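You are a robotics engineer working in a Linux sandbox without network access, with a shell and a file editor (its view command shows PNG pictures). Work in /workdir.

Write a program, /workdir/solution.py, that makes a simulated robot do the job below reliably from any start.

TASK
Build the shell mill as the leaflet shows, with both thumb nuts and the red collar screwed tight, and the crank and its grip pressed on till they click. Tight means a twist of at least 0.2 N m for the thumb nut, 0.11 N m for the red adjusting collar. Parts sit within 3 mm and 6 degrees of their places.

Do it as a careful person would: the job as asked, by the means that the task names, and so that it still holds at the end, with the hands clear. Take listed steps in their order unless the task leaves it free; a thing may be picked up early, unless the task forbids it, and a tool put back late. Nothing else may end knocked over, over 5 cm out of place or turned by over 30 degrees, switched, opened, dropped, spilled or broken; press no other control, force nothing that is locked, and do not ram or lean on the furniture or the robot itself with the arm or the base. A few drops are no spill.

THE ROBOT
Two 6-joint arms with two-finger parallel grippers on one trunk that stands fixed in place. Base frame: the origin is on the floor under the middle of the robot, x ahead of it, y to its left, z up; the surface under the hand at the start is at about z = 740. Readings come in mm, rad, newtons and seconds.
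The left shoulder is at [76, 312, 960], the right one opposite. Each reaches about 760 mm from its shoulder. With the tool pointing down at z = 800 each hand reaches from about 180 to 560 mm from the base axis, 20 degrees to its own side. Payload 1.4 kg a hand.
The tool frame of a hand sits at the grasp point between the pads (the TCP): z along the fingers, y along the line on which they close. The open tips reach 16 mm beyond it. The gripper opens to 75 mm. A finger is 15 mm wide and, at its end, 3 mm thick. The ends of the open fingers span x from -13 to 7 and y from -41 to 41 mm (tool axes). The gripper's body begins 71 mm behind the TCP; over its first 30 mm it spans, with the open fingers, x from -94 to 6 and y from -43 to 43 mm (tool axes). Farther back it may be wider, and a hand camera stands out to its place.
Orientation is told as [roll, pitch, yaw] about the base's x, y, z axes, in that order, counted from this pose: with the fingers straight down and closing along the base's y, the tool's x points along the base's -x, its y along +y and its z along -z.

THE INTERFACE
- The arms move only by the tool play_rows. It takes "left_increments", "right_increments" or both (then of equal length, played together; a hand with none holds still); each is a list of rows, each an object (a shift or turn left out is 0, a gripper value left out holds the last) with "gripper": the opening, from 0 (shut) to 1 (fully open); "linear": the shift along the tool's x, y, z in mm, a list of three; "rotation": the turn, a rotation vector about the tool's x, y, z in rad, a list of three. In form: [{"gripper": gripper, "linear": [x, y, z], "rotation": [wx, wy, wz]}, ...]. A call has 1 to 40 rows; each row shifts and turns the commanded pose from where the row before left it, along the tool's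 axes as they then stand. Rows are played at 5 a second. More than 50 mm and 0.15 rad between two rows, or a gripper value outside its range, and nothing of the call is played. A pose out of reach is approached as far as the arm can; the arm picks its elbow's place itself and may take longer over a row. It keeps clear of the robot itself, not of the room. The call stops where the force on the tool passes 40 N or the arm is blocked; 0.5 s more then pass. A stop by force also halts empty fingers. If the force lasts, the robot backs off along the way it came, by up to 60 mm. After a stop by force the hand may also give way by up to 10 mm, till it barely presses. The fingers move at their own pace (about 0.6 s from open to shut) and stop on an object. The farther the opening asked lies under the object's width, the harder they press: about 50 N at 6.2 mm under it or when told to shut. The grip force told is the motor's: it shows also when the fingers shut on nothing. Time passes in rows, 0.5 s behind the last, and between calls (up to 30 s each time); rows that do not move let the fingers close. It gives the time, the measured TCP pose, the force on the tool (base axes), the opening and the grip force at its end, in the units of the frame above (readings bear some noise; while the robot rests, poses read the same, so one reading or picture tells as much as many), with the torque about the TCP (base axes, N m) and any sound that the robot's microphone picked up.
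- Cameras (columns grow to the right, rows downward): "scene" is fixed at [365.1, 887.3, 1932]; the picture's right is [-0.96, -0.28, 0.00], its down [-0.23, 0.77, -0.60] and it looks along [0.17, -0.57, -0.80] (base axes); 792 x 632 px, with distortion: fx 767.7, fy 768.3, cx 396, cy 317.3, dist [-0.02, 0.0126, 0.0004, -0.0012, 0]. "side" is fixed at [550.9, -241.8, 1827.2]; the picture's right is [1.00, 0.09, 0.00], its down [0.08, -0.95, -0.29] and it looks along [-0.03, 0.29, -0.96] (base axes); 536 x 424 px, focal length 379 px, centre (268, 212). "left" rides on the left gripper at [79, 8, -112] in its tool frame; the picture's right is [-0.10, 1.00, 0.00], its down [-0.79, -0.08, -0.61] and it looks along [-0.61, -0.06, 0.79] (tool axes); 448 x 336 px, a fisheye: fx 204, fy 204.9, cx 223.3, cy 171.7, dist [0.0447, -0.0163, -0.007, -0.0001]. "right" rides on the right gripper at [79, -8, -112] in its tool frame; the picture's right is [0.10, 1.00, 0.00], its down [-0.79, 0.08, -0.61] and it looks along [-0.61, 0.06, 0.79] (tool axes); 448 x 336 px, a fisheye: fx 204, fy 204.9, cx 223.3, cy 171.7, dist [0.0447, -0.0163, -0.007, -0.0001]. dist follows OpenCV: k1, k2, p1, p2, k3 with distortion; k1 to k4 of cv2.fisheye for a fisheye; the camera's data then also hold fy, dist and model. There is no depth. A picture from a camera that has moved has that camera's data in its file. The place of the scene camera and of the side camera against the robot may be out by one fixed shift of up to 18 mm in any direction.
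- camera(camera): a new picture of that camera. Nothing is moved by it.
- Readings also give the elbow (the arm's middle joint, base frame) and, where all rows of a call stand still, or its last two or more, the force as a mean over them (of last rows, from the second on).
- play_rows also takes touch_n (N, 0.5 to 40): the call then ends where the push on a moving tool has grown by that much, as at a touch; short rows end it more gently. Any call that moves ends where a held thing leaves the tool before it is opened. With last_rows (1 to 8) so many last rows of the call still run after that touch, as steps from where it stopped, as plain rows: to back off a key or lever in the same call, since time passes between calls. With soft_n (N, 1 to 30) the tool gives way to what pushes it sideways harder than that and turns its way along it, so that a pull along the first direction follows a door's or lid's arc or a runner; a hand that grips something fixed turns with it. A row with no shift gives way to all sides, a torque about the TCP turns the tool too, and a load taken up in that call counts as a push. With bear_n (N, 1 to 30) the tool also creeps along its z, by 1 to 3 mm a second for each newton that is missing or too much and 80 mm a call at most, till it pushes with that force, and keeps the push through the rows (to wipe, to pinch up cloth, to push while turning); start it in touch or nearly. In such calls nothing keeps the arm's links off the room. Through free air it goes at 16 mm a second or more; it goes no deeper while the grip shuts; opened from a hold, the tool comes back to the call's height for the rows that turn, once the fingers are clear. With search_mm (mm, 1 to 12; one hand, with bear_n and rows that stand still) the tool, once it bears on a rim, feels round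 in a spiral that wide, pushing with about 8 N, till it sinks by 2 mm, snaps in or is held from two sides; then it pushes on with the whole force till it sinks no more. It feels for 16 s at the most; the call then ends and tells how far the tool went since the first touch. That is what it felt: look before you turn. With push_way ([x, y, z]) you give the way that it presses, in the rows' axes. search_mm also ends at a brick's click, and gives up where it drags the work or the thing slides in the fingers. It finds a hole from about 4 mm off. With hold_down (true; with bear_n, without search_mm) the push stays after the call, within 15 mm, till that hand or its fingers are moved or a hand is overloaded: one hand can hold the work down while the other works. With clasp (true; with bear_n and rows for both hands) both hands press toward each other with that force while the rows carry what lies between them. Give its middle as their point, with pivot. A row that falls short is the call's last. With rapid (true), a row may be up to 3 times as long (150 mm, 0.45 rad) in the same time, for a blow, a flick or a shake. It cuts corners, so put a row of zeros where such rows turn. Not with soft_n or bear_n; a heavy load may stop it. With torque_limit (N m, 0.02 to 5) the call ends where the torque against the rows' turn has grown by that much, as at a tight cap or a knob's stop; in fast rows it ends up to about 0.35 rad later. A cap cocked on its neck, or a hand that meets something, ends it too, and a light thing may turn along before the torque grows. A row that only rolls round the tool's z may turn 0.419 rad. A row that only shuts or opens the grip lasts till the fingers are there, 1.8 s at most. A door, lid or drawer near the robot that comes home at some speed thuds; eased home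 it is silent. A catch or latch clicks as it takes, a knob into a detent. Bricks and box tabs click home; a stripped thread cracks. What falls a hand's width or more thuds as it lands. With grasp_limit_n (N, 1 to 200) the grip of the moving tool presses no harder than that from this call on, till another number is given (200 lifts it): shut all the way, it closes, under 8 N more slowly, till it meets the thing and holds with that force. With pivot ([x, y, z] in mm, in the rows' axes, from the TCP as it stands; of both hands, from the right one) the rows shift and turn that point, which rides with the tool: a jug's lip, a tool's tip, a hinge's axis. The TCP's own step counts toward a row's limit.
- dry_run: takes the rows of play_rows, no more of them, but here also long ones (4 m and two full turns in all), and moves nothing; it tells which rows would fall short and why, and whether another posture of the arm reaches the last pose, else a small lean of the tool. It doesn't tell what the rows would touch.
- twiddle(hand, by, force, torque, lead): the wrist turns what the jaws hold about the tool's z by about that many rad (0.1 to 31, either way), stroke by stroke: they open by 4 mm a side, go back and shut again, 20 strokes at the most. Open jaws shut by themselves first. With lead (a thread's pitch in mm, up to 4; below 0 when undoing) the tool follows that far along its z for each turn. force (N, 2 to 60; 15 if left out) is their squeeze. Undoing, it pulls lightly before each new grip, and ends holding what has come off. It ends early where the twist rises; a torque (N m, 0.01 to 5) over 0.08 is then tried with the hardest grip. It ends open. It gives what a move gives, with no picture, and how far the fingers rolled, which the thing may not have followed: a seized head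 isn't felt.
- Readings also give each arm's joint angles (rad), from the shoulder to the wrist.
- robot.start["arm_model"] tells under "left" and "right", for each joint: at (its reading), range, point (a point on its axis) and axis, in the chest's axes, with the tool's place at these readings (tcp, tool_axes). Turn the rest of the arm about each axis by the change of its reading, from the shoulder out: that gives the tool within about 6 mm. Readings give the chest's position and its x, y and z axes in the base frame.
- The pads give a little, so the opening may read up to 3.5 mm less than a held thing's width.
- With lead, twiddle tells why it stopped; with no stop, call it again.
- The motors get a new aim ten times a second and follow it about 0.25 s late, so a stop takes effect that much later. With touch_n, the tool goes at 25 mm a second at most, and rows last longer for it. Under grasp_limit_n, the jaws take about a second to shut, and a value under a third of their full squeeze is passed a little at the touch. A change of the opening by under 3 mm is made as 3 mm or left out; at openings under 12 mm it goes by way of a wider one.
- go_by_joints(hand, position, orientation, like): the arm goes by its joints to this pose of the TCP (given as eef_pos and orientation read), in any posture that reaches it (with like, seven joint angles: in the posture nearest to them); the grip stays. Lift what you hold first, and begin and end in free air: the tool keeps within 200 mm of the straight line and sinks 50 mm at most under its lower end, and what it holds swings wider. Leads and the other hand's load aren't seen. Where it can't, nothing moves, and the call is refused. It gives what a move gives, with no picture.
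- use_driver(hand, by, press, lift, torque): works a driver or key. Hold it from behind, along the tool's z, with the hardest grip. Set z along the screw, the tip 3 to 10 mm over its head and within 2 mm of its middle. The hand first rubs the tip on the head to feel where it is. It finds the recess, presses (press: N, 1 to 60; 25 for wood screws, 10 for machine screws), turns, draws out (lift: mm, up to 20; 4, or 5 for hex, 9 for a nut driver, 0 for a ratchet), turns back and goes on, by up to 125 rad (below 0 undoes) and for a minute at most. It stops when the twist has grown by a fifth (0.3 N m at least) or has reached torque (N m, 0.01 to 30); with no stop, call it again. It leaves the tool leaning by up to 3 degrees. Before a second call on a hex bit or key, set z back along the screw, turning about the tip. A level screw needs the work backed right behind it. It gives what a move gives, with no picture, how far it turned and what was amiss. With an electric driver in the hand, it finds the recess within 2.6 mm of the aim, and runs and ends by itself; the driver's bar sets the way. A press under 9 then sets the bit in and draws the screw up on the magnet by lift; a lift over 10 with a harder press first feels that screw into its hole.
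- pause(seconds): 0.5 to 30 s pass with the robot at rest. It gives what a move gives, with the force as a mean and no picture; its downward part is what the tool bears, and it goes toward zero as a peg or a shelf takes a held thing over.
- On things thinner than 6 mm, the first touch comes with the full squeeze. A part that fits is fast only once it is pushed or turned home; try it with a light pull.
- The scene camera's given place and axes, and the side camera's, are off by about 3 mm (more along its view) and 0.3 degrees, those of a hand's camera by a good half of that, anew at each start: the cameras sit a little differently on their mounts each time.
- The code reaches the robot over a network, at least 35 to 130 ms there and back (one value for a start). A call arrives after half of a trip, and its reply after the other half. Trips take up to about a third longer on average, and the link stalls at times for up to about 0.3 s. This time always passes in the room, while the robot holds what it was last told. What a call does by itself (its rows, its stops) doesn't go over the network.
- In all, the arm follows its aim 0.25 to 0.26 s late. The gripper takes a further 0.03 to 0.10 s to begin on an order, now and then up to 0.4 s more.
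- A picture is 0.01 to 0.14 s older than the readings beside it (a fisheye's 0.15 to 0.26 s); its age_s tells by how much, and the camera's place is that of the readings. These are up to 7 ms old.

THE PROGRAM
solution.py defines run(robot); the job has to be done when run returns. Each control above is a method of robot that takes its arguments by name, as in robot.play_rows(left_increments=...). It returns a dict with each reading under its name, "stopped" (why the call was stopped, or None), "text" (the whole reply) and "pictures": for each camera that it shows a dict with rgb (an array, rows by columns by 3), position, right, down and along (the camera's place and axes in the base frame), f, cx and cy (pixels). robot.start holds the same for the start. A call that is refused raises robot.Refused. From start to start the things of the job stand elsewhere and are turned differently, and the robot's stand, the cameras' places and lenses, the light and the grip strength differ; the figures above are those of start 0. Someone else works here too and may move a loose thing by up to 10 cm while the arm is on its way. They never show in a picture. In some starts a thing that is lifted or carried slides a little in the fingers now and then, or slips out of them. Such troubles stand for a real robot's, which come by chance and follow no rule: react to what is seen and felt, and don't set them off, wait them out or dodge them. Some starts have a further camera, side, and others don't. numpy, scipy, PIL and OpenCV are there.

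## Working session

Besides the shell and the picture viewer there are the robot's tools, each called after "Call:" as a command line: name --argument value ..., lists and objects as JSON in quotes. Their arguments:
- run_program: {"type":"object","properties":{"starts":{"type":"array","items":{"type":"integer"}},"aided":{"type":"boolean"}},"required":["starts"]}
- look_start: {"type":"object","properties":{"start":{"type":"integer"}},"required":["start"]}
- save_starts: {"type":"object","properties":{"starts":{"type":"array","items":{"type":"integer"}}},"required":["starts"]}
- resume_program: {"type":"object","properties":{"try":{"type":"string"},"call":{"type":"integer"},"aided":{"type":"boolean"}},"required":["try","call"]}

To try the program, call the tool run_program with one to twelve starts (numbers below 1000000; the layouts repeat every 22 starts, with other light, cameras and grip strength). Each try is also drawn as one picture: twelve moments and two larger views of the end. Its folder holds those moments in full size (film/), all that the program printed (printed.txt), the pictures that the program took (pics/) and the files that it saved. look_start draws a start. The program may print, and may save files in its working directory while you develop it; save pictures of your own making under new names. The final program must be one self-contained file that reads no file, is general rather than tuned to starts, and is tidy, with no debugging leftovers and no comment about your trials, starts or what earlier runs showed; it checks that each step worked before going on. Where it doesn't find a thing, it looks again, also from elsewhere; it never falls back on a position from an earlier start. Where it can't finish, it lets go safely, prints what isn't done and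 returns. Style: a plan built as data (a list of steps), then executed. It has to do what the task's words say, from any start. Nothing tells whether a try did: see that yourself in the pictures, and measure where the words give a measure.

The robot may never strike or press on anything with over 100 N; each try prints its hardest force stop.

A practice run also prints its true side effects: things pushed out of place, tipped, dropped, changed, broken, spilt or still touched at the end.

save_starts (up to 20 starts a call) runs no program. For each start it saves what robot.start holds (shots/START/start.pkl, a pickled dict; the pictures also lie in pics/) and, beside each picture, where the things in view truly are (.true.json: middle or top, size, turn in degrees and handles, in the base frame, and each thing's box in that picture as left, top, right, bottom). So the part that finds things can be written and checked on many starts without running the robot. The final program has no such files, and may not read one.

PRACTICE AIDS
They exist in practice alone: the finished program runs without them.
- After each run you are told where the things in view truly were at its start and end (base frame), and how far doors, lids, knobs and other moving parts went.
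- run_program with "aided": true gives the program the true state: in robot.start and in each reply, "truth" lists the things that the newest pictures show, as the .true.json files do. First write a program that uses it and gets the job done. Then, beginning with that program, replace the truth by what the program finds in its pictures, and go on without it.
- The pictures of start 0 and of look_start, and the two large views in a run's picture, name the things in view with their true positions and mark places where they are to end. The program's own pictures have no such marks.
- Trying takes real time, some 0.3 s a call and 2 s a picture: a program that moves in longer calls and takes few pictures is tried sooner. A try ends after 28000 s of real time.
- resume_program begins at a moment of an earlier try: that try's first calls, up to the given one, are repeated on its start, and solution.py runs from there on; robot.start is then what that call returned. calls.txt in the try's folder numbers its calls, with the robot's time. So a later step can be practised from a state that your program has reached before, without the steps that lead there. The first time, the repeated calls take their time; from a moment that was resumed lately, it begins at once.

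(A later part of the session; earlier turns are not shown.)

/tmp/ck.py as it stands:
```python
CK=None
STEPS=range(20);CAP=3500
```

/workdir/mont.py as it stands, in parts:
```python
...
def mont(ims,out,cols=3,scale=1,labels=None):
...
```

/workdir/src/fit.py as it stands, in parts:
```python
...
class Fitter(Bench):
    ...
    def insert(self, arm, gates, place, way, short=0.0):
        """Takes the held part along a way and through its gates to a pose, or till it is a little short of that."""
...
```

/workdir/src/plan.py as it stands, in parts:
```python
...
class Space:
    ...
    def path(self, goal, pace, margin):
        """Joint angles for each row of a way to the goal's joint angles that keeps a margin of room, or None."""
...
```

View /workdir/runs/040_start1011/film.png

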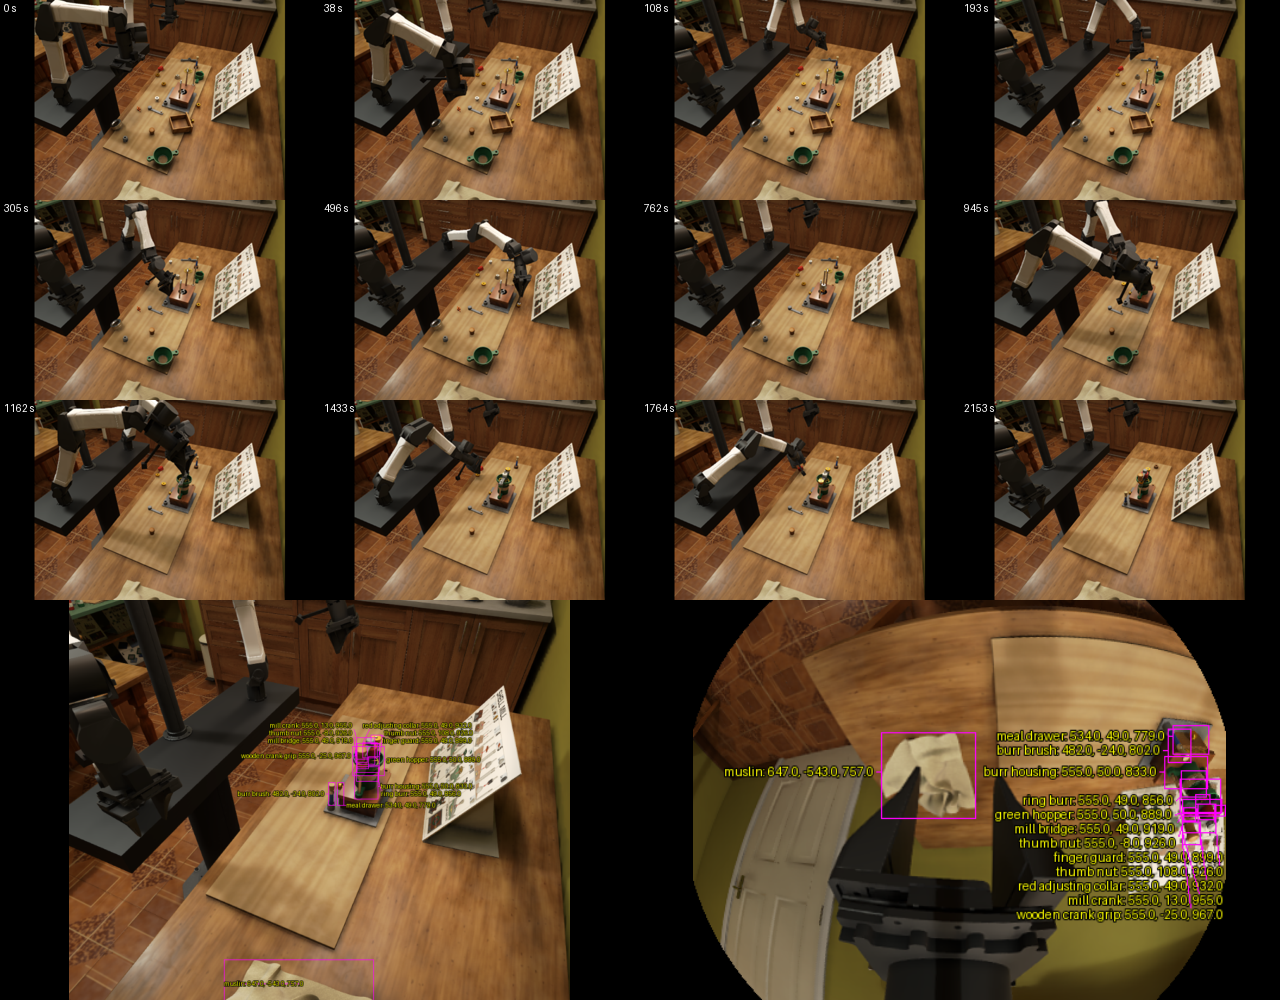

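```bash
cd /workdir && cat src/arm.py src/plan.py
```

```text
# ---------------------------------------------------------------- driving an arm

FULL_GAP, FULL_SQUEEZE = 75.0, 200
PADS = (0.0, 0.0, 9.0)
TREMOR, LONGEST_LEAD = 0.45, 235.0
STIFFNESS = np.array([80.0, 80.0, 80.0, 10.0, 10.0, 10.0])
# How far a joint stays behind its aim: expected values and spreads (rad, rad per N m, kg).
LAGS = {
    "friction": ([0.003, 0.005, 0.005, 0.008, 0.008, 0.006], [0.0015, 0.003, 0.003, 0.004, 0.004, 0.003]),
    "loaded friction": ([0, 0.0013, 0.0013, 0.005, 0.005, 0], [0, 0.0004, 0.0004, 0.002, 0.002, 0]),
    "droop": ([0] * 6, [0.001, 0.002, 0.002, 0.004, 0.003, 0.003]),
    "loaded droop": ([0] * 6, 0.04 / STIFFNESS),
    "load": ([0], [0]),
}


class Setback(Exception):
    """A step went otherwise than planned."""


def read_pose(reply, hand):
    return pose(Rotation.from_euler("xyz", reply[hand + "_orientation"]).as_matrix() @ DOWN_POSE,
                reply[hand + "_eef_pos"])


class Lag:
    """Learns how far each soft joint stays behind its aim, and the anchor: the pose that the rows count from."""

    def __init__(self):
        self.values, doubt = (np.concatenate(column).astype(float) for column in zip(*LAGS.values()))
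        self.belief = Belief()
        self.slot = self.belief.enrol(self, doubt)
        self.anchor = Body(self.belief, "anchor", None)

    def nudge(self, change):
        self.values += change

    @staticmethod
    def terms(hand, joints, ways):
        """What the values are multiplied by, for each row and joint."""
        torques = gravity_torques(hand, joints, 0.0)
        own = [factor[..., None] * np.eye(6) for factor in (ways, ways * abs(torques), np.ones_like(ways), torques)]
        return np.concatenate([*own, ((torques - gravity_torques(hand, joints, 1.0)) / STIFFNESS)[..., None]], -1)

    def learn(self, terms, levers, point, short, runs):
        """Takes in how far the joints fell short after their runs; levers tell how they move a point of the hand."""
        shares = np.linalg.pinv(levers)
        link = self.belief.widen(self.slot, terms) - shares @ self.anchor.motion(point)
        tremor = TREMOR * shares[:, 3:]
        doubt = np.repeat([0.001, 0.002], 3) + 0.4 * norm(tremor) + 0.02 * (abs(runs) < 0.001 + 2 * norm(tremor))
        noise = tremor @ tremor.T + np.diag(doubt ** 2)
        self.belief.loosen(slice(12, 18), np.array(LAGS["droop"][1]) * 0.2 * math.sqrt(min(norm(runs), 1.0)))
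        surprise = short @ np.linalg.solve(link @ self.belief.cov @ link.T + noise, short)
        weight = np.linalg.inv(noise) / max(1.0, surprise / 15)
        self.belief.fuse(link, weight, weight @ short)

    def take_load(self, mass):
        self.values[-1] = mass
        self.belief.loosen(slice(24, 25), np.array([0.3 * mass]), keep=0.0)


class Arm(ArmModel):
    """Moves the true hand by aiming each soft joint past its friction and its load."""

    def __init__(self, world, name):
        self.world, self.reply, reading = world, world.robot.start, read_pose(world.robot.start, name)
        self.lens = View(name, self.reply["pictures"][name])
        super().__init__(world.belief, name, reading, inverse(reading) @ self.lens.told)
        self.home = joints_for(name, pose(attitude(0.25 * SIDE[name], 0.35), (310, 430 * SIDE[name], 1020)))
        self.fingers = [Body(world.belief, "finger", FINGER) for _ in range(2)]
        self.lag, self.clicks, self.holding_gap = Lag(), 0, 0.0
        self.count_from(self.reply, 0.1)
        self.note_gap()

    @property
    def aim(self):
        return self.lag.anchor.pose @ self.played

    def count_from(self, reply, doubt):
        """Takes note that the robot has set the aim to about where the hand is read."""
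        angle, shift = 2 * doubt, 6 * doubt
        self.lag.anchor.put(read_pose(reply, self.name), tilt=angle, yaw=angle, level=shift, height=shift)
        self.played = pose()

    def note_gap(self):
        self.gap = self.reply[self.name + "_finger_gap"]
        for finger, side in zip(self.fingers, (-1, 1)):
            finger.holder, finger.local = self, pose(np.diag([1, side, 1]), [0, side * self.gap / 2, 0])

    def hand_at(self, tool):
        """The shapes of the hand, each with its pose."""
        return [(finger.shape, tool @ finger.local) for finger in self.fingers] + [(PALM.shape, tool)]

    def rows_through(self, aims, rapid):
        rows = []
        for aim in aims:
            step = inverse(self.aim) @ aim
            size = max(norm(step[:3, 3]) / 49, norm(turn_vector(step)) / 0.148) / (3 if rapid else 1)
            for goal in between(self.aim, aim, 1 + int(size)):
                step = inverse(self.aim) @ goal
                linear, rotation = step[:3, 3].round(1), turn_vector(step).round(4)
                self.played = self.played @ pose(turn(rotation), linear)
                rows.append({"linear": linear.tolist(), "rotation": rotation.tolist()})
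        return rows

    def play(self, rows, path=(), **options):
        """Plays rows and takes in the readings; gives the reason if the rows were cut short."""
        for first in range(0, len(rows), 40):
            options[self.name + "_increments"] = rows[first:first + 40]
            reply = self.reply = self.world.robot.play_rows(**options)
            self.clicks += bool(re.search("heard.*(snap|click)", reply["text"]))
            halt = reply["stopped"] or " ".join(re.findall(".*out of reach.*", reply["text"]))
            if halt:
                self.count_from(reply, 2.5)
                if reply["stopped"]:
                    self.world.other(self).count_from(reply, 0.3)
                break
        self.note_gap()
        self.moved(np.vstack([*(() if halt else path), self.motors_at(read_pose(reply, self.name))]))
        return halt

    def check_hold(self):
        body, gap = self.held, self.holding_gap
        if body and self.gap < 0.7 * gap:
            body.put(None)
            self.hold(None)
            self.set_gap(gap + 5)
            raise Setback(f"the {body.name} has slipped out of the jaws")

    def motors_at(self, reading):
        coarse = np.delete(self.reply[self.name + "_joint angles"], 2)
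        fine = joints_for(self.name, reading)
        return fine if np.all(abs(fine - coarse) < 0.2) else coarse

    def follow(self, joints, efforts=None, free=True, **options):
        """Goes through joint angles, one a row; free tells that nothing touches.

        efforts are the twist (N m) and the force (N) that the hand is to exert in each row."""
        if np.isnan(joints).any():
            raise Setback(f"the {self.name} hand can't reach that far")
        slack = self.slack_along(joints - self.joints + self.motors)
        motors = joints - self.bend(joints - self.error["offset"], slack)
        runs = [np.zeros(6)]
        for step in np.diff(np.vstack([self.motors, motors]), axis=0):
            runs.append(np.where(runs[-1] * step < 0, np.clip(runs[-1], -0.002, 0.002), runs[-1]) + step)
        terms = Lag.terms(self.name, joints, np.clip(np.array(runs[1:]) / 0.002, -1, 1))
        points, axes, tool = self.frames(joints[-1])
        aims, levers = motors + terms @ self.lag.values, spin(axes, points, apply(tool, PADS))
        if efforts is not None:
            aims = np.clip(aims + efforts * np.repeat([1, 1e-3], 3) @ levers / STIFFNESS, JOINT_LOW, JOINT_HIGH)
        halt = self.play(self.rows_through(tool_for(self.name, aims), options.get("rapid")), motors[:-1], **options)
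        self.check_hold()
        if halt:
            raise Setback(halt)
        if free and efforts is None:
            TRACE.append((self.name, self.held and self.held.name, terms[-1], aims[-1] - self.motors, motors[-1] - self.motors, runs[-1], 0, levers, len(joints), NC[0]))  #DEV
            self.lag.learn(terms[-1], levers, apply(tool, PADS), motors[-1] - self.motors, runs[-1])

    def arrive(self, joints, **options):
        """Goes through joint angles and slows down before the last."""
        before = joints[-2] if len(joints) > 1 else self.joints
        if abs(joints[-1] - before).max() > 0.025:
            joints = np.vstack([joints[:-1], before + np.outer([0.6, 0.9, 1.0], joints[-1] - before)])
        self.follow(joints, **options)

    def glide(self, goal, pace=8.0, **options):
        """Moves the hand along a straight line, pace millimetres a row."""
        step = inverse(self.tool) @ goal
        count = 1 + int(max(norm(step[:3, 3]), 150 * norm(turn_vector(step))) / pace)
        self.arrive(self.joints_at(between(self.tool, goal, count)), **options)

    def exert(self, tool, shares, twist=(0.0, 0.0, 0.0), force=(0.0, 0.0, 0.0)):
        """Keeps to a pose and exerts in each row a share of a twist and a force."""
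        self.follow(np.tile(self.joints_at(tool), (len(shares), 1)), np.outer(shares, [*twist, *force]), rapid=True)

    def might(self, joints):
        """How hard the hand can push down (N) before the arm counts as blocked or the wrist's aim meets its end."""
        points, axes, tool = self.frames(joints)
        levers = np.cross(tool[..., None, :3, 3] - points, axes)[..., 2]
        give = 1e-3 * levers / STIFFNESS
        spare = (JOINT_HIGH + self.error["offset"] - joints)[..., 3]
        return np.minimum(LONGEST_LEAD / dot(levers, give), spare / np.maximum(give[..., 3], 1e-6))

    def hold(self, body):
        self.held, self.holding_gap = body, self.gap
        self.lag.take_load(self.load)

    def set_gap(self, gap, **options):
        self.play([{"gripper": float(np.clip(gap / FULL_GAP, 0, 1))}], **options)

# ---------------------------------------------------------------- keeping clear, paths and viewpoints

PLATFORM = np.array([160.0, 435.0, 840.0])
SIDEWAYS = np.array([False, True, False])
AMPLE = 25.0
LINK_RADII = np.array([12, 12, 12, 17, 36, 42, 42, 45, 36, 36, 36, 45], float)
HAND_RADII = np.array([14, 25, 36, 40] * 2, float)
DETOURS = np.array([(40, 0), (0, 60), (90, 0), (50, 70), (150, 20), (110, 90), (40, 140), (215, 30), (190, 110),
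                    (250, 90), (130, 190), (250, 190)])


def link_balls(hand, points, axes, tool):
    """Centres of the balls that cover the camera on its bar, the wrist and the forearm."""
    y = 8.0 * SIDE[hand]
    near = apply(tool, [(10, y / 2, -120), (35, y, -120), (60, y, -120), (84, y, -118), (-44, 0, -120), (-44, 0, -165)])
    elbow, wrist = points[..., 2:3, :], points[..., 3:4, :]
    motor = points[..., 4:5, :] + 50 * SIDE[hand] * axes[..., 4:5, :]
    return np.concatenate([near, motor, wrist + (elbow - wrist) * np.linspace(0, 1, 5)[:, None]], -2)


def hand_distance(points, gap):
    """How far points in the tool's frame lie from the fingers and the palm."""
    beside = np.column_stack([points[:, 0], abs(points[:, 1]) - gap / 2, points[:, 2]])
    return np.minimum(FINGER.shape.distance(beside), PALM.solids[0].distance(points) - 3)


def platform_distance(points):
    """How far points lie from the platform that the arms stand on."""
    return norm(np.maximum(np.where(SIDEWAYS, abs(points), points) - PLATFORM, 0))


def strain(arm, joints):
    """A cost that grows as joints near their ends or the arm nears its full length."""
    motors = joints - arm.error["offset"]
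    spare = np.minimum(np.minimum(motors - JOINT_LOW, JOINT_HIGH - motors).min(-1), 1.35 - abs(motors[..., 4] - 1.57))
    spare = np.minimum(spare - 0.07, motors[..., 2] - FORE_ANGLE - 0.3)
    return np.where(spare > 0, 2 * np.clip(1 - spare / 0.35, 0, 1) ** 2, np.inf)


class Space:
    """What one arm has to keep clear of, as things stand now."""

    def __init__(self, world, arm, skip=(), other_joints=None):
        self.world, self.arm, other = world, arm, world.other(arm)
        self.held = arm.held if arm.held not in skip else None
        points = world.surfaces([*skip, arm.held])
        cells = (points // 14) @ [1.0, 1e3, 1e6]
        self.points = points[np.argsort(cells)]
        _, self.firsts, self.counts = np.unique(np.sort(cells), return_index=True, return_counts=True)
        self.centres = (self.points[self.firsts] // 14 + 0.5) * 14
        self.tree = KDTree(points)
        hand = [(x, s * (other.gap / 2 + y), z) for s in (-1, 1)
                for x, y, z in ((0, 0, 5), (-12, 3, -18), (-25, 12, -55), (-65, 12, -72))]
        frames = other.frames(np.array([other.joints] if other_joints is None else other_joints))
        self.other = np.hstack([link_balls(other.name, *frames), apply(frames[2], hand)]).reshape(-1, 3)
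        self.other_radii = np.resize(np.append(LINK_RADII, HAND_RADII), len(self.other))

    def link_room(self, joints, gaps):
        """The room round the camera and the arm's links, less the margin that they need."""
        arm = self.arm
        balls = link_balls(arm.name, *arm.frames(joints))
        bench = np.minimum(self.tree.query(balls, distance_upper_bound=80)[0], self.world.open_air(balls) + 3)
        points, axes, tool = frames_for(arm.name, joints - arm.error["offset"])
        ends = np.concatenate([link_balls(arm.name, points, axes, tool)[:, 3:8], tool[:, None, :3, 3]], 1)
        sizes = np.append(LINK_RADII[3:8], 30.0)
        bounds = np.where(SIDEWAYS, np.multiply.outer(gaps / 2 + 24, FINGER_BOUNDS), FINGER_BOUNDS)
        platform = [platform_distance(ends) - sizes - 12, 4 * platform_distance(apply(tool, bounds) - 10 * UP) - 40]
        upper = points[:, 1:2] + (points[:, 2:3] - points[:, 1:2]) * np.linspace(-0.25, 1, 6)[:, None]
        own = norm(ends[:, :, None] - upper[:, None]).min(2) - sizes - 55
        apart = (cdist(balls.reshape(-1, 3), self.other) - self.other_radii).min(1).reshape(len(balls), -1)
        return np.column_stack([bench - LINK_RADII - 5, *platform, own, apart - LINK_RADII - 10]).min(1)

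    def floor_room(self, tools, gaps):
        """The room under the fingers."""
        skin = apply(tools, FINGER_RIM)
        spread = (tools[:, :3, 1] * np.reshape(gaps, (-1, 1)) / 2)[:, None] + tools[:, None, :3, 1] * FINGER_RIM[:, 1:2]
        middle = skin - tools[:, None, :3, 1] * FINGER_RIM[:, 1:2]
        return np.minimum(self.world.open_air(middle + spread), self.world.open_air(middle - spread)).min(1)

    def nearest(self, frames, middle, radius, distance, enough):
        """For each frame, the least distance(points in the frame, its index) of any obstacle point."""
        back, room = inverse(frames), np.full(len(frames), enough)
        index, cell = np.nonzero(cdist(apply(frames, [middle])[:, 0], self.centres) < radius + enough + 12)

        def measure(points):
            return distance(np.einsum("nij,nj->ni", back[index, :3, :3], points) + back[index, :3, 3], index)

        close = measure(self.centres[cell]) < enough + 12
        counts = self.counts[cell[close]]
        index = np.repeat(index[close], counts)
        members = np.repeat(self.firsts[cell[close]] - np.cumsum(counts) + counts, counts) + np.arange(counts.sum())
        np.minimum.at(room, index, measure(self.points[members]))
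        return room

    def room(self, joints, gaps, enough=AMPLE, floor_worth=1.0):
        """The least room round the arm, the hand and what it holds, at each set of joint angles."""
        tools, gaps = self.arm.frames(joints)[2], np.broadcast_to(gaps, len(joints))
        apart = hand_distance(apply(inverse(tools), self.other).reshape(-1, 3), np.repeat(gaps, len(self.other)))
        rooms = [self.link_room(joints, gaps), self.floor_room(tools, gaps) * floor_worth,
                 (apart.reshape(len(tools), -1) - self.other_radii).min(1) - 5,
                 self.nearest(tools, (-40, 0, -55), 100, lambda points, k: hand_distance(points, gaps[k]), enough)]
        if self.held:
            shape, places = self.held.shape, tools @ self.held.local
            around = self.nearest(places, shape.middle, shape.radius, lambda points, _: shape.distance(points), enough)
            rooms += [around, self.world.open_air(apply(places, shape.skin[::3])).min(1)]
        return np.nanmin(rooms, 0)

    def line(self, start, end, pace):
        """Joint angles from start to end that move the hand about pace millimetres each."""
        probes = apply(self.arm.frames(np.linspace(start, end, 5))[2], [(0, 0, 10), (80, 0, -115), (-44, 0, -170)])
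        length = max(norm(np.diff(probes, axis=0)).sum(0).max(), 250 * abs(end - start).max())
        return np.linspace(start, end, 2 + int(length / pace))[1:]

    def detours(self, joints):
        """Poses higher up and nearer the shoulder than this one, as joint angles, the nearest first."""
        tool = self.arm.frames(joints)[2]
        inward = unit((SHOULDER[self.arm.name] - tool[:3, 3]) * [1, 1, 0])
        options = self.arm.joints_at(shifted(tool, DETOURS @ [UP, inward]))
        return [joints, *options[strain(self.arm, options) < np.inf]]

    def path(self, goal, pace, margin):
        """Joint angles for each row of a way to the goal's joint angles that keeps a margin of room, or None."""
        start, gap = self.arm.joints, self.arm.gap
        ends = self.room(np.array([start, goal]), gap)
        tips = self.arm.frames(np.array([start, goal]))[2][:, :3, 3]
        verdicts = {}

        def clear(a, b):
            key = a.tobytes() + b.tobytes()
            if key not in verdicts:
                joints = self.line(a, b, 14.0)
                needed = np.minimum((ends - 2 + 0.1 * cdist(self.arm.frames(joints)[2][:, :3, 3], tips)).min(1), margin)
                verdicts[key] = np.all(self.room(joints, gap, margin + 1.0) > needed)
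            return verdicts[key]

        middles = [[]] + [[joints_for(self.arm.name, pose(attitude(0.0, 0.6), (x, y * SIDE[self.arm.name], 1030)))]
                          for x, y in ((380, 300), (400, 150))]
        routes = [[start, a, *middle, b, goal]
                  for a, b, middle in itertools.product(self.detours(start), self.detours(goal), middles)]
        for route in sorted(routes, key=lambda route: norm(np.diff(route, axis=0)).sum()):
            legs = [(a, b) for a, b in zip(route, route[1:]) if a is not b]
            if all(clear(a, b) for a, b in legs[:1] + legs[:0:-1]):
                return np.vstack([self.line(a, b, pace) for a, b in legs])
        return None

    def viewpoints(self, points, cost, subject=None):
        """Clear joint angles from which the camera shows the points, the best by cost(eye - points) first."""
        arm, point = self.arm, points.mean(0)
        away = point - SHOULDER[arm.name]
        bearing, rise, distance, aside, dip = (grid.ravel() for grid in np.meshgrid(
            math.atan2(away[1], away[0]) + np.arange(-90, 91, 15) * DEGREE, np.arange(5, 80, 12) * DEGREE,
            [130.0, 155.0, 185.0, 225.0, 280.0, 340.0], [-0.6, 0.0, 0.6], [0.0, 0.27, 0.52]))
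        offsets = distance[:, None] * swung(-swung(*np.eye(3)[:2], bearing)[0], UP, rise)[0]
        rotations = attitude(bearing + aside + 0.1 * SIDE[arm.name], 0.913 - rise + dip)
        tools = pose(rotations, point + offsets - rotations @ arm.mount[:3, 3])
        joints = arm.joints_at(tools)
        costs = cost(offsets) + 0.3 * strain(arm, joints) + 0.3 * abs(aside) + 0.1 * abs(joints[:, 5])
        costs = np.where((aside == 0) & (dip == 0), np.inf, costs + self.world.whims(len(costs)))
        order = np.argsort(costs)[:np.isfinite(costs).sum()]
        clear = (index for batch in np.array_split(order, len(order) // 60 + 1) if len(batch)
                 for index in batch[self.room(joints[batch], arm.gap) > 20])
        other = self.world.other(arm)
        blockers = other.hand_at(other.tool) + [(body.shape, body.pose) for body in self.world.things
                                                if body not in (subject, arm.held, other.held)]

        def total(index):
            camera = tools[index] @ arm.mount
            shown = arm.lens.shows(arm.lens.pixels(apply(inverse(camera), points)), 20)
            shown &= unhidden(camera[:3, 3], points, blockers + arm.hand_at(tools[index]))
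            return costs[index] - 4 * shown.mean()

        return joints[sorted(itertools.islice(clear, 60), key=total)]


# ---------------------------------------------------------------- choosing grasps

PITCHES = np.radians(sorted([*range(-180, 180, 10), *range(-35, 70, 10), 57.5]))
SPARE_GAP, FLOOR_WORTH = 14.0, 3.0


class Grasps:
    """All the ways to hold a kind of part; those that differ only by a likeness of the part share a family."""

    def __init__(self, kind):
        rows = [(bite, tool) for bite in kind.bites for tool in bite.tools(
            *(grid.ravel() for grid in np.meshgrid(np.radians(bite.headings), PITCHES)))]
        self.bites, self.tools = [bite for bite, _ in rows], np.array([tool for _, tool in rows])
        self.widths, self.costs, grazes = np.array([(bite.width, bite.cost, bite.graze) for bite in self.bites]).T
        self.gaps = np.minimum(self.widths + SPARE_GAP, FULL_GAP)
        marks = (kind.likenesses[:, None] @ self.tools).reshape(-1, len(rows), 16) @ np.sqrt(np.arange(2.5, 18))
        _, firsts, self.family = np.unique(marks.min(0).round(6), return_index=True, return_inverse=True)
        rooms = np.array([hand_distance(apply(inverse(tool), kind.shape.skin), width + 3).min()
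                          for tool, width in zip(self.tools[firsts], self.widths[firsts])])
        self.costs[rooms[self.family] + grazes < 1.2] = np.inf

    def by_family(self, costs):
        least = np.full(self.family.max() + 1, np.inf)
        np.minimum.at(least, self.family, costs)
        return least


@cache
def grasps_of(kind):
    return Grasps(kind)


@dataclass(eq=False)
class Stop:
    """Where a part is taken or left, the way there, from how far off it may slide there, and the push it needs."""
    place: np.ndarray
    way: np.ndarray
    slack: float = 0.0
    push: float = 0.0
    cost: float = 0.0


@dataclass
class Move:
    """One pick and place: the tool in the part's frame, the next stop, the pose there, and how far short to let go."""
    arm: Arm
    bite: Bite
    grasp: np.ndarray
    stop: Stop
    place: np.ndarray
    short: float


class Router:
    """Finds the cheapest chain of picks and places that brings a part to one of some goals."""

    def __init__(self, world, body):
        self.world, self.body, self.grasps = world, body, grasps_of(body.kind)
        self.spaces = [Space(world, arm, [body], [world.other(arm).home]) for arm in world.arms.values()]
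        self.costs, self.tables, self.shorts = {}, {}, {}

    def rough_costs(self, stop):
        """Rates each arm's grasps at a stop, leaving out the things round it."""
        tools = stop.place @ self.grasps.tools
        tried = np.flatnonzero(np.isfinite(self.grasps.costs) & (tools[:, 2, 2] < 0.2) & (abs(tools[:, 2, 1]) < 0.75))
        tried = tried[FLOOR_WORTH * self.spaces[0].floor_room(tools[tried], self.grasps.gaps[tried]) > 2.0]
        self.costs[stop] = np.full((2, len(tools)), np.inf)
        for costs, space in zip(self.costs[stop], self.spaces):
            there, before = (space.arm.joints_at(shifted(tools[tried], share * stop.way)) for share in (0, 1))
            twist = 0.3 * (there[:, 4] - 1.57) ** 2 + 0.1 * there[:, 5] ** 2
            total = strain(space.arm, there) + strain(space.arm, before) + np.nan_to_num(twist)
            if stop.push:
                total += np.fmax(stop.push - space.arm.might(there), 0)
            costs[tried] = total + self.grasps.costs[tried] + stop.cost + self.world.whims(len(tried))
        self.tables[stop] = np.concatenate([self.grasps.by_family(costs) for costs in self.costs[stop]]) + 0.8

    def exact_costs(self, stop):
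        """Adds what the lack of room round each grasp costs, and finds how near the stop each one gets."""
        length = norm(stop.way)
        offs = np.array([off for off in (0, 3, 6, 10, 16, 23, 31, 40, *range(50, 400, 12)) if off < length] + [length])
        offs = offs if stop.slack else np.append(offs[:-1:3], length)
        shifts, self.shorts[stop] = np.outer(offs, stop.way / length), np.zeros_like(self.costs[stop])
        skin = self.body.shape.skin[::1 + len(self.body.shape.skin) // 400]
        for costs, shorts, space in zip(self.costs[stop], self.shorts[stop], self.spaces):
            tried = np.flatnonzero(np.isfinite(costs))
            for batch in np.array_split(tried, len(tried) // 30 + 1) if len(tried) else ():
                tools = shifted((stop.place @ self.grasps.tools[batch])[:, None], shifts).reshape(-1, 4, 4)
                gaps = np.repeat(self.grasps.gaps[batch], len(offs))
                room = space.room(space.arm.joints_at(tools), gaps, 10.0, FLOOR_WORTH)
                if not stop.slack:
                    points = apply(inverse(tools) @ stop.place, skin).reshape(-1, 3)
                    own = hand_distance(points, np.repeat(gaps, len(skin)))
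                    room = np.minimum(room, 3 * own.reshape(len(tools), -1).min(1))
                room = np.minimum.accumulate(room.reshape(len(batch), -1)[:, ::-1], 1)[:, ::-1]
                extra = np.where((room > 2.0) & (offs <= stop.slack), 6 / np.maximum(room, 1) - 0.6 + offs / 8, np.inf)
                costs[batch] += extra.min(1)
                shorts[batch] = offs[extra.argmin(1)]
        self.tables[stop] = np.concatenate([self.grasps.by_family(costs) for costs in self.costs[stop]])

    def hardship(self, place):
        """What the best grasp costs that lifts the part from a pose."""
        stop = Stop(place, UP * 32)
        self.rough_costs(stop)
        self.exact_costs(stop)
        return self.tables[stop].min()

    def chain(self, layers):
        """The cost of the best chain through one stop of each layer, its stops, and the holds between them."""
        reached, trail = np.zeros(len(layers[0])), []
        tables = [np.array([self.tables[stop] for stop in layer]) for layer in layers]
        for before, after in zip(tables, tables[1:]):
            taken = reached[:, None] + before
            left = taken.min(0) + after
            reached = left.min(1)
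            trail.append((left.argmin(1), taken.argmin(0)))
        index, holds = [reached.argmin()], []
        for hold_for, stop_for in reversed(trail):
            holds.insert(0, hold_for[index[0]])
            index.insert(0, stop_for[holds[0]])
        return reached.min(), [layer[k] for layer, k in zip(layers, index)], holds

    def checked_chain(self, layers):
        for stop in itertools.chain(*layers):
            if stop not in self.tables:
                self.rough_costs(stop)
        for _ in range(25 + 10 * self.world.setbacks):
            cost, stops, holds = self.chain(layers)
            unchecked = [stop for stop in (stops[0], *stops[::-1]) if stop not in self.shorts]
            if cost == np.inf or not unchecked:
                return cost + 4 * len(holds), stops, holds
            self.exact_costs(unchecked[0])
        return np.inf, [], []

    def first_move(self, start, goals, halts):
        """The first move of the best chain; halts() gives the stops where the part may be put down on the way."""
        best = self.checked_chain([[start], goals])
        between_stops = halts() if best[0] > 13 else []
        for count in (1, 2, 3):
            if between_stops and best[0] > 6 + 7 * count:
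                longer = self.checked_chain([[start], *[between_stops] * count, goals])
                best = longer if longer[0] < best[0] else best
        cost, stops, holds = best
        if cost == np.inf:
            raise Setback(f"no grasp brings the {self.body.name} to its place")
        side, family = divmod(holds[0], len(self.tables[start]) // 2)
        take, leave = (np.where(self.grasps.family == family, self.costs[stop][side], np.inf).argmin()
                       for stop in stops[:2])
        place = stops[1].place @ self.grasps.tools[leave] @ inverse(self.grasps.tools[take])
        print(f"  route {self.body.name} cost {cost:.1f} n {len(holds)} checked {len(self.shorts)}")  #DEV
        return Move(self.spaces[side].arm, self.grasps.bites[take], self.grasps.tools[take], stops[1], place,
                    self.shorts[stops[1]][side, leave])
```

```bash
cd /workdir && cat runs/040_start1007/printed.txt; wc -l runs/040_start1007/calls.txt; tail -30 runs/040_start1007/calls.txt | cut -c1-220; echo; cat runs/040_start1009/printed.txt; grep -n -i "stop" runs/040_start1009/calls.txt | cut -c1-400; cat go.sh q.sh L.sh; cat exp6.py
```

```text
Setback: the sweeper doesn't go on
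Setback: the sweeper has been moved
Setback: the bridge has been moved
Setback: the bridge has been moved
Setback: the bridge has been moved
Setback: the right nut doesn't go on
Setback: the right nut has slipped out of the jaws
Setback: the right nut has been moved
Setback: the right nut has been moved
Setback: the right nut doesn't come tight
Setback: the right nut doesn't come tight
Setback: the right nut doesn't come tight
Setback: the right nut doesn't come tight
Not done: screw (right nut), screw (left nut), screw (collar), press (crank), lower (brush), press (grip)
937 runs/040_start1007/calls.txt
908 1509.3 s play_rows
909 1509.6 s camera
910 1510.8 s play_rows
911 1515.3 s play_rows
912 1515.7 s camera
913 1516.8 s play_rows
914 1517.1 s camera
915 1518.3 s play_rows
916 1519.3 s play_rows
917 1522.7 s play_rows
918 1525.7 s play_rows
919 1526.0 s camera
920 1527.1 s play_rows
921 1528.7 s play_rows
922 1529.1 s camera
923 1530.5 s play_rows
924 1530.9 s camera
925 1532.3 s play_rows
926 1533.1 s play_rows
927 1536.5 s play_rows
928 1539.7 s play_rows
929 1540.1 s camera
930 1541.1 s play_rows
931 1545.0 s play_rows
932 1545.3 s camera
933 1546.8 s play_rows
934 1547.1 s camera
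935 1548.3 s play_rows
936 1549.3 s play_rows
937 1552.7 s play_rows

Setback: stopped in row 16 (left hand): the force on the tool passed its limit at 40 N (the readings are from after the stop); the commanded pose is now the measured one
Setback: the foot isn't where it seemed to be
The mill is built.
#!/bin/sh
# go.sh exp.py "steps" cap [run tag]: dev build, optionally resuming from a checkpoint
cd /workdir
if [ -n "$4" ]; then d=runs/$4; echo "CK='/workdir/$d/ck_$5.pkl'" > /tmp/ck.py; python3 -c "import pickle;print('$d call',pickle.load(open('$d/ck_$5.pkl','rb'))['call'])"; else echo "CK=None" > /tmp/ck.py; fi
echo "STEPS=$2;CAP=$3" >> /tmp/ck.py
./mk.sh dev.py /tmp/ck.py $1
#!/bin/sh
# q.sh run: setbacks of all starts
for d in runs/$1_*; do echo "== $d"; grep -E "Setback|   at |GAVE|CRASH|STOPPED|TEXT|Error" $d/log.txt | sed -e 's/; the commanded pose.*//' -e 's/Setback: //' | awk '/   at /{sub(/.*   at (perform )?/,"");printf " @%s",$0;next}{printf "\n%s",$0}' | cut -c1-170 | uniq -f1 -c | sed 's/^ *1 //;s/^ *//' | grep -v '^$'; done
#!/bin/sh
awk -F'[][]' -v a=$2 -v b=$3 '$2>=a && $2<=b' runs/$1/log.txt | grep -vE "CHECKP|   at |STOPPED|${4:-track|hover}" | cut -c1-130
NAMES=[k for k in KINDS if k!='nut']+['left nut','right nut']
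class Cap(Exception): pass
def trouble_log(w):
    import sys
    print('   at',' '.join(f'{f.name}' for f in traceback.extract_tb(sys.exc_info()[2])[2:]))
    checkpoint(w,f'f{NC[0]}')
    if max(a.reply['t'] for a in w.arms.values())>CAP: raise Cap()
def run(robot):
    w=begin(robot,Fitter,NAMES,CK)
    try:
        if CK or persevere(w,w.prepare,lambda:None):
            for i in STEPS:
                s=PLAN[i];FOCUS[0]=s.part;checkpoint(w,str(i))
                if not persevere(w,lambda:w.perform(s),lambda:w.recover(s)):
                    print('GAVE UP',s.part)
                    if not persevere(w,w.free_hands,lambda:None) or s.part not in('drawer','brush','guard','sweeper','worm','top'): break
            persevere(w,w.free_hands,lambda:None)
    except Exception: print('CRASH',traceback.format_exc()[-900:])
    checkpoint(w,'end');finish()
```

View /workdir/runs/040_start1007/film.png

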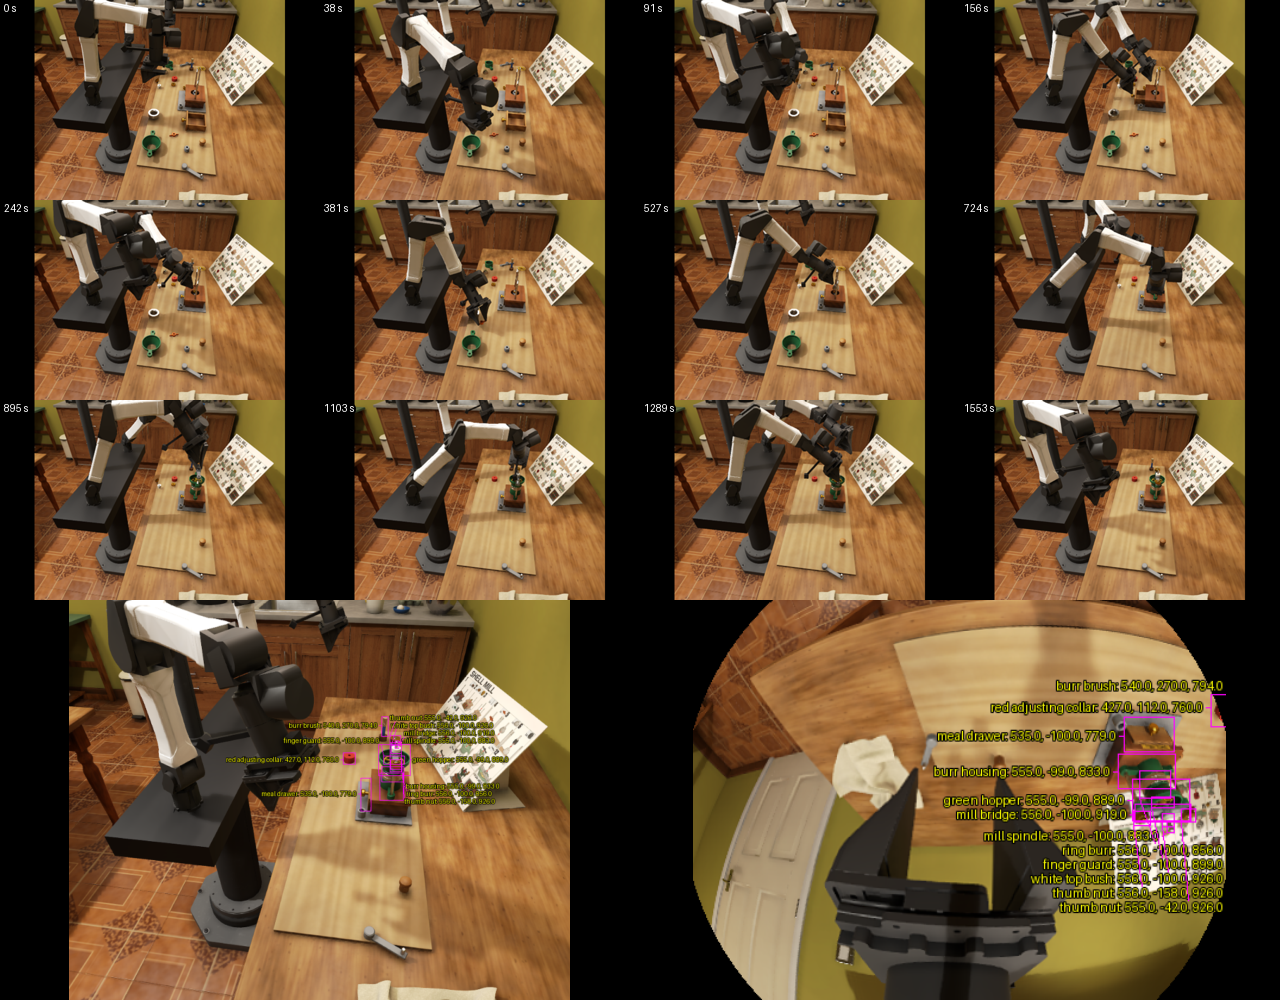

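```bash
cd /workdir && awk '{printf "%s:%s%s ", $1, int($2), substr($4,1,1)} END{print ""}' runs/040_start1007/calls.txt | tr ' ' '\n' | sed -n '640,937p' | tr '\n' ' '; ls runs/040_start1007/pics | tail -60 | grep png | tr '\n' ' '; cat mont.py
```

```text
640:1052p 641:1054p 642:1057p 643:1059p 644:1061p 645:1062p 646:1065p 647:1067p 648:1069p 649:1071p 650:1074p 651:1075c 652:1076p 653:1079p 654:1081p 655:1084p 656:1086p 657:1088p 658:1090p 659:1093p 660:1095p 661:1097p 662:1100p 663:1102p 664:1103c 665:1104p 666:1107p 667:1109p 668:1112p 669:1114p 670:1116p 671:1117p 672:1120p 673:1122p 674:1124p 675:1126p 676:1129p 677:1129c 678:1131p 679:1134p 680:1135p 681:1137p 682:1139p 683:1142p 684:1143p 685:1146p 686:1147p 687:1150p 688:1152p 689:1155p 690:1155c 691:1157p 692:1160p 693:1161p 694:1164p 695:1166p 696:1168p 697:1170p 698:1172p 699:1174p 700:1177p 701:1178p 702:1180p 703:1181c 704:1182p 705:1185p 706:1187p 707:1189p 708:1191p 709:1194p 710:1196p 711:1198p 712:1199c 713:1201p 714:1203p 715:1205p 716:1208p 717:1208c 718:1210p 719:1213p 720:1214p 721:1217p 722:1217c 723:1219p 724:1222p 725:1224p 726:1226p 727:1227c 728:1228p 729:1231p 730:1232p 731:1235p 732:1235c 733:1236p 734:1238p 735:1238c 736:1244p 737:1248p 738:1249c 739:1253p 740:1254p 741:1262p 742:1262c 743:1264p 744:1264c 745:1265p 746:1266p 747:1267p 748:1269p 749:1269c 750:1276p 751:1280p 752:1280c 753:1281c 754:1283p 755:1283c 756:1283c 757:1286p 758:1287p 759:1289p 760:1290p 761:1292p 762:1292c 763:1292c 764:1293p 765:1295p 766:1295c 767:1295c 768:1296p 769:1299p 770:1301p 771:1302p 772:1304p 773:1306p 774:1307p 775:1308c 776:1308c 777:1310p 778:1312p 779:1313p 780:1315p 781:1316p 782:1316c 783:1317c 784:1318p 785:1320p 786:1321p 787:1323p 788:1324p 789:1326p 790:1327p 791:1328c 792:1328c 793:1330p 794:1332p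 795:1334p 796:1335p 797:1336p 798:1337c 799:1337c 800:1338p 801:1340p 802:1341p 803:1343p 804:1344p 805:1346p 806:1347p 807:1348c 808:1348c 809:1350p 810:1352p 811:1353p 812:1354p 813:1355p 814:1360p 815:1360c 816:1364p 817:1365c 818:1366p 819:1368p 820:1369p 821:1371p 822:1372c 823:1375p 824:1378p 825:1378c 826:1379p 827:1383p 828:1383c 829:1385p 830:1387p 831:1388c 832:1389p 833:1390c 834:1391p 835:1392p 836:1393p 837:1394p 838:1396p 839:1396c 840:1399p 841:1400p 842:1401p 843:1404p 844:1407p 845:1408c 846:1409p 847:1410c 848:1416p 849:1416c 850:1418p 851:1422p 852:1422c 853:1424p 854:1426p 855:1426c 856:1428p 857:1431p 858:1434p 859:1434c 860:1435p 861:1438p 862:1438c 863:1439p 864:1442p 865:1443c 866:1444p 867:1447p 868:1450p 869:1450c 870:1452p 871:1456p 872:1456c 873:1458p 874:1463p 875:1463c 876:1464p 877:1465c 878:1466p 879:1467p 880:1469p 881:1469c 882:1473p 883:1477p 884:1478c 885:1478c 886:1480p 887:1481c 888:1481c 889:1482p 890:1484p 891:1484c 892:1485c 893:1487p 894:1488p 895:1489p 896:1490p 897:1491c 898:1491c 899:1495p 900:1496p 901:1498p 902:1498c 903:1500p 904:1500c 905:1501p 906:1502p 907:1506p 908:1509p 909:1509c 910:1510p 911:1515p 912:1515c 913:1516p 914:1517c 915:1518p 916:1519p 917:1522p 918:1525p 919:1526c 920:1527p 921:1528p 922:1529c 923:1530p 924:1530c 925:1532p 926:1533p 927:1536p 928:1539p 929:1540c 930:1541p 931:1545p 932:1545c 933:1546p 934:1547c 935:1548p 936:1549p 937:1552p 909_right.png 912_right.png 915_right.png 920_right.png 923_right.png 926_right.png 930_right.png 933_right.png 936_right.png 938_right.png 942_right.png 945_left.png 946_right.png 948_left.png 949_right.png 952_left.png 953_right.png 958_left.png 959_right.png 963_right.png 965_right.png 970_right.png 974_right.png 976_right.png 981_right.png 984_right.png 986_right.png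 991_right.png 994_right.png 996_right.png import cv2,sys,numpy as np,glob
def mont(ims,out,cols=3,scale=1,labels=None):
    ims=[cv2.imread(i) if isinstance(i,str) else i for i in ims]
    ims=[cv2.resize(i,None,fx=scale,fy=scale,interpolation=cv2.INTER_CUBIC if scale>1 else cv2.INTER_AREA) for i in ims]
    h=max(i.shape[0] for i in ims);w=max(i.shape[1] for i in ims)
    cols=min(cols,len(ims))
    M=np.zeros((h*((len(ims)+cols-1)//cols),w*cols,3),np.uint8)
    for k,i in enumerate(ims):
        M[k//cols*h:k//cols*h+i.shape[0],k%cols*w:k%cols*w+i.shape[1]]=i
        if labels: cv2.putText(M,str(labels[k]),(k%cols*w+3,k//cols*h+14),0,.5,(0,255,255),1,cv2.LINE_AA)
    cv2.imwrite(out,M)
if __name__=='__main__':
    f=sys.argv[3:]
    mont(f,'v/a.jpg',int(sys.argv[1]),float(sys.argv[2]),[x.split('/')[-1][:-4] for x in f])
```

```bash
cd /workdir && P=runs/040_start1007/pics; python3 mont.py 3 1 $P/942_right.png $P/952_left.png $P/953_right.png $P/958_left.png $P/959_right.png $P/963_right.png $P/965_right.png $P/974_right.png $P/996_right.png
```

```text
(no output)
```

View /workdir/v/a.jpg

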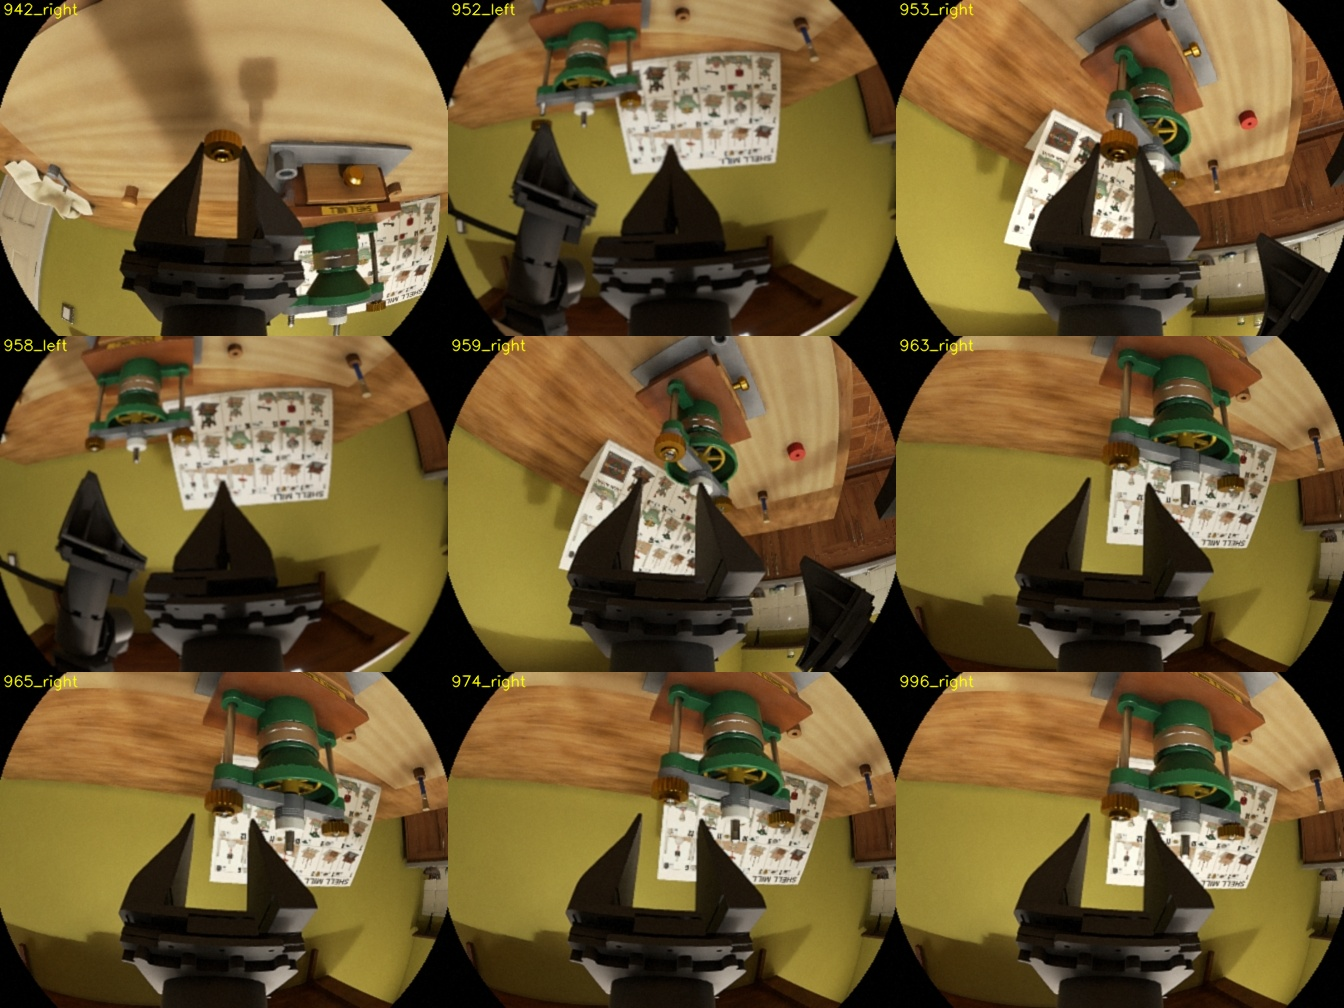

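```bash
cd /workdir && grep -n -A4 '"nut"' src/parts.py | head -30; ls runs/040_start1007/pics | grep png | awk -F_ '$1>770' | tr '\n' ' '; cat > /tmp/z.py <<'E'
import sys,cv2
sys.path.insert(0,'/workdir')
from mont import mont
P='runs/040_start1007/pics/'
L=[('942_right',224,148),('953_right',222,146),('959_right',222,110),('965_right',224,128),('965_right',335,157),('952_left',92,125),('958_left',93,108),('958_left',182,102)]
mont([cv2.imread(P+n+'.png')[y-32:y+32,x-32:x+32] for n,x,y in L],'v/a.jpg',4,5,[l[0] for l in L])
E
python3 /tmp/z.py
```

```text
125:    "nut": Kind([Lathe("brass", [(4.3, 0), (8.5, 0), (8.5, 4), (13.8, 4), (13.8, 14), (4.3, 14)])], 0, 0.045,
126-                [Bite((0, 0, 9.5), 27.6)]),
127-    "collar": Kind([Lathe("red", [(12.5, 0), (19, 0), (19, 22), (4.7, 22), (4.7, 19), (12.5, 19)])], 0, 0.02,
128-                   [Bite((0, 0, 12), 38)]),
129-    "crank": Kind([Lathe("grey", [(4.2, 0), (11, 0), (11, 16), (9.5, 18), (0, 18), (0, 12), (4.2, 12)]),
774_right.png 779_right.png 785_right.png 790_right.png 793_right.png 796_left.png 800_right.png 802_right.png 807_right.png 810_left.png 811_right.png 813_left.png 814_right.png 821_left.png 822_right.png 825_left.png 826_right.png 834_left.png 835_right.png 841_left.png 842_right.png 850_left.png 851_right.png 857_left.png 858_right.png 866_left.png 867_right.png 875_right.png 877_right.png 882_right.png 885_right.png 888_right.png 891_right.png 893_right.png 899_right.png 905_right.png 907_right.png 909_right.png 912_right.png 915_right.png 920_right.png 923_right.png 926_right.png 930_right.png 933_right.png 936_right.png 938_right.png 942_right.png 945_left.png 946_right.png 948_left.png 949_right.png 952_left.png 953_right.png 958_left.png 959_right.png 963_right.png 965_right.png 970_right.png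 974_right.png 976_right.png 981_right.png 984_right.png 986_right.png 991_right.png 994_right.png 996_right.png 
```

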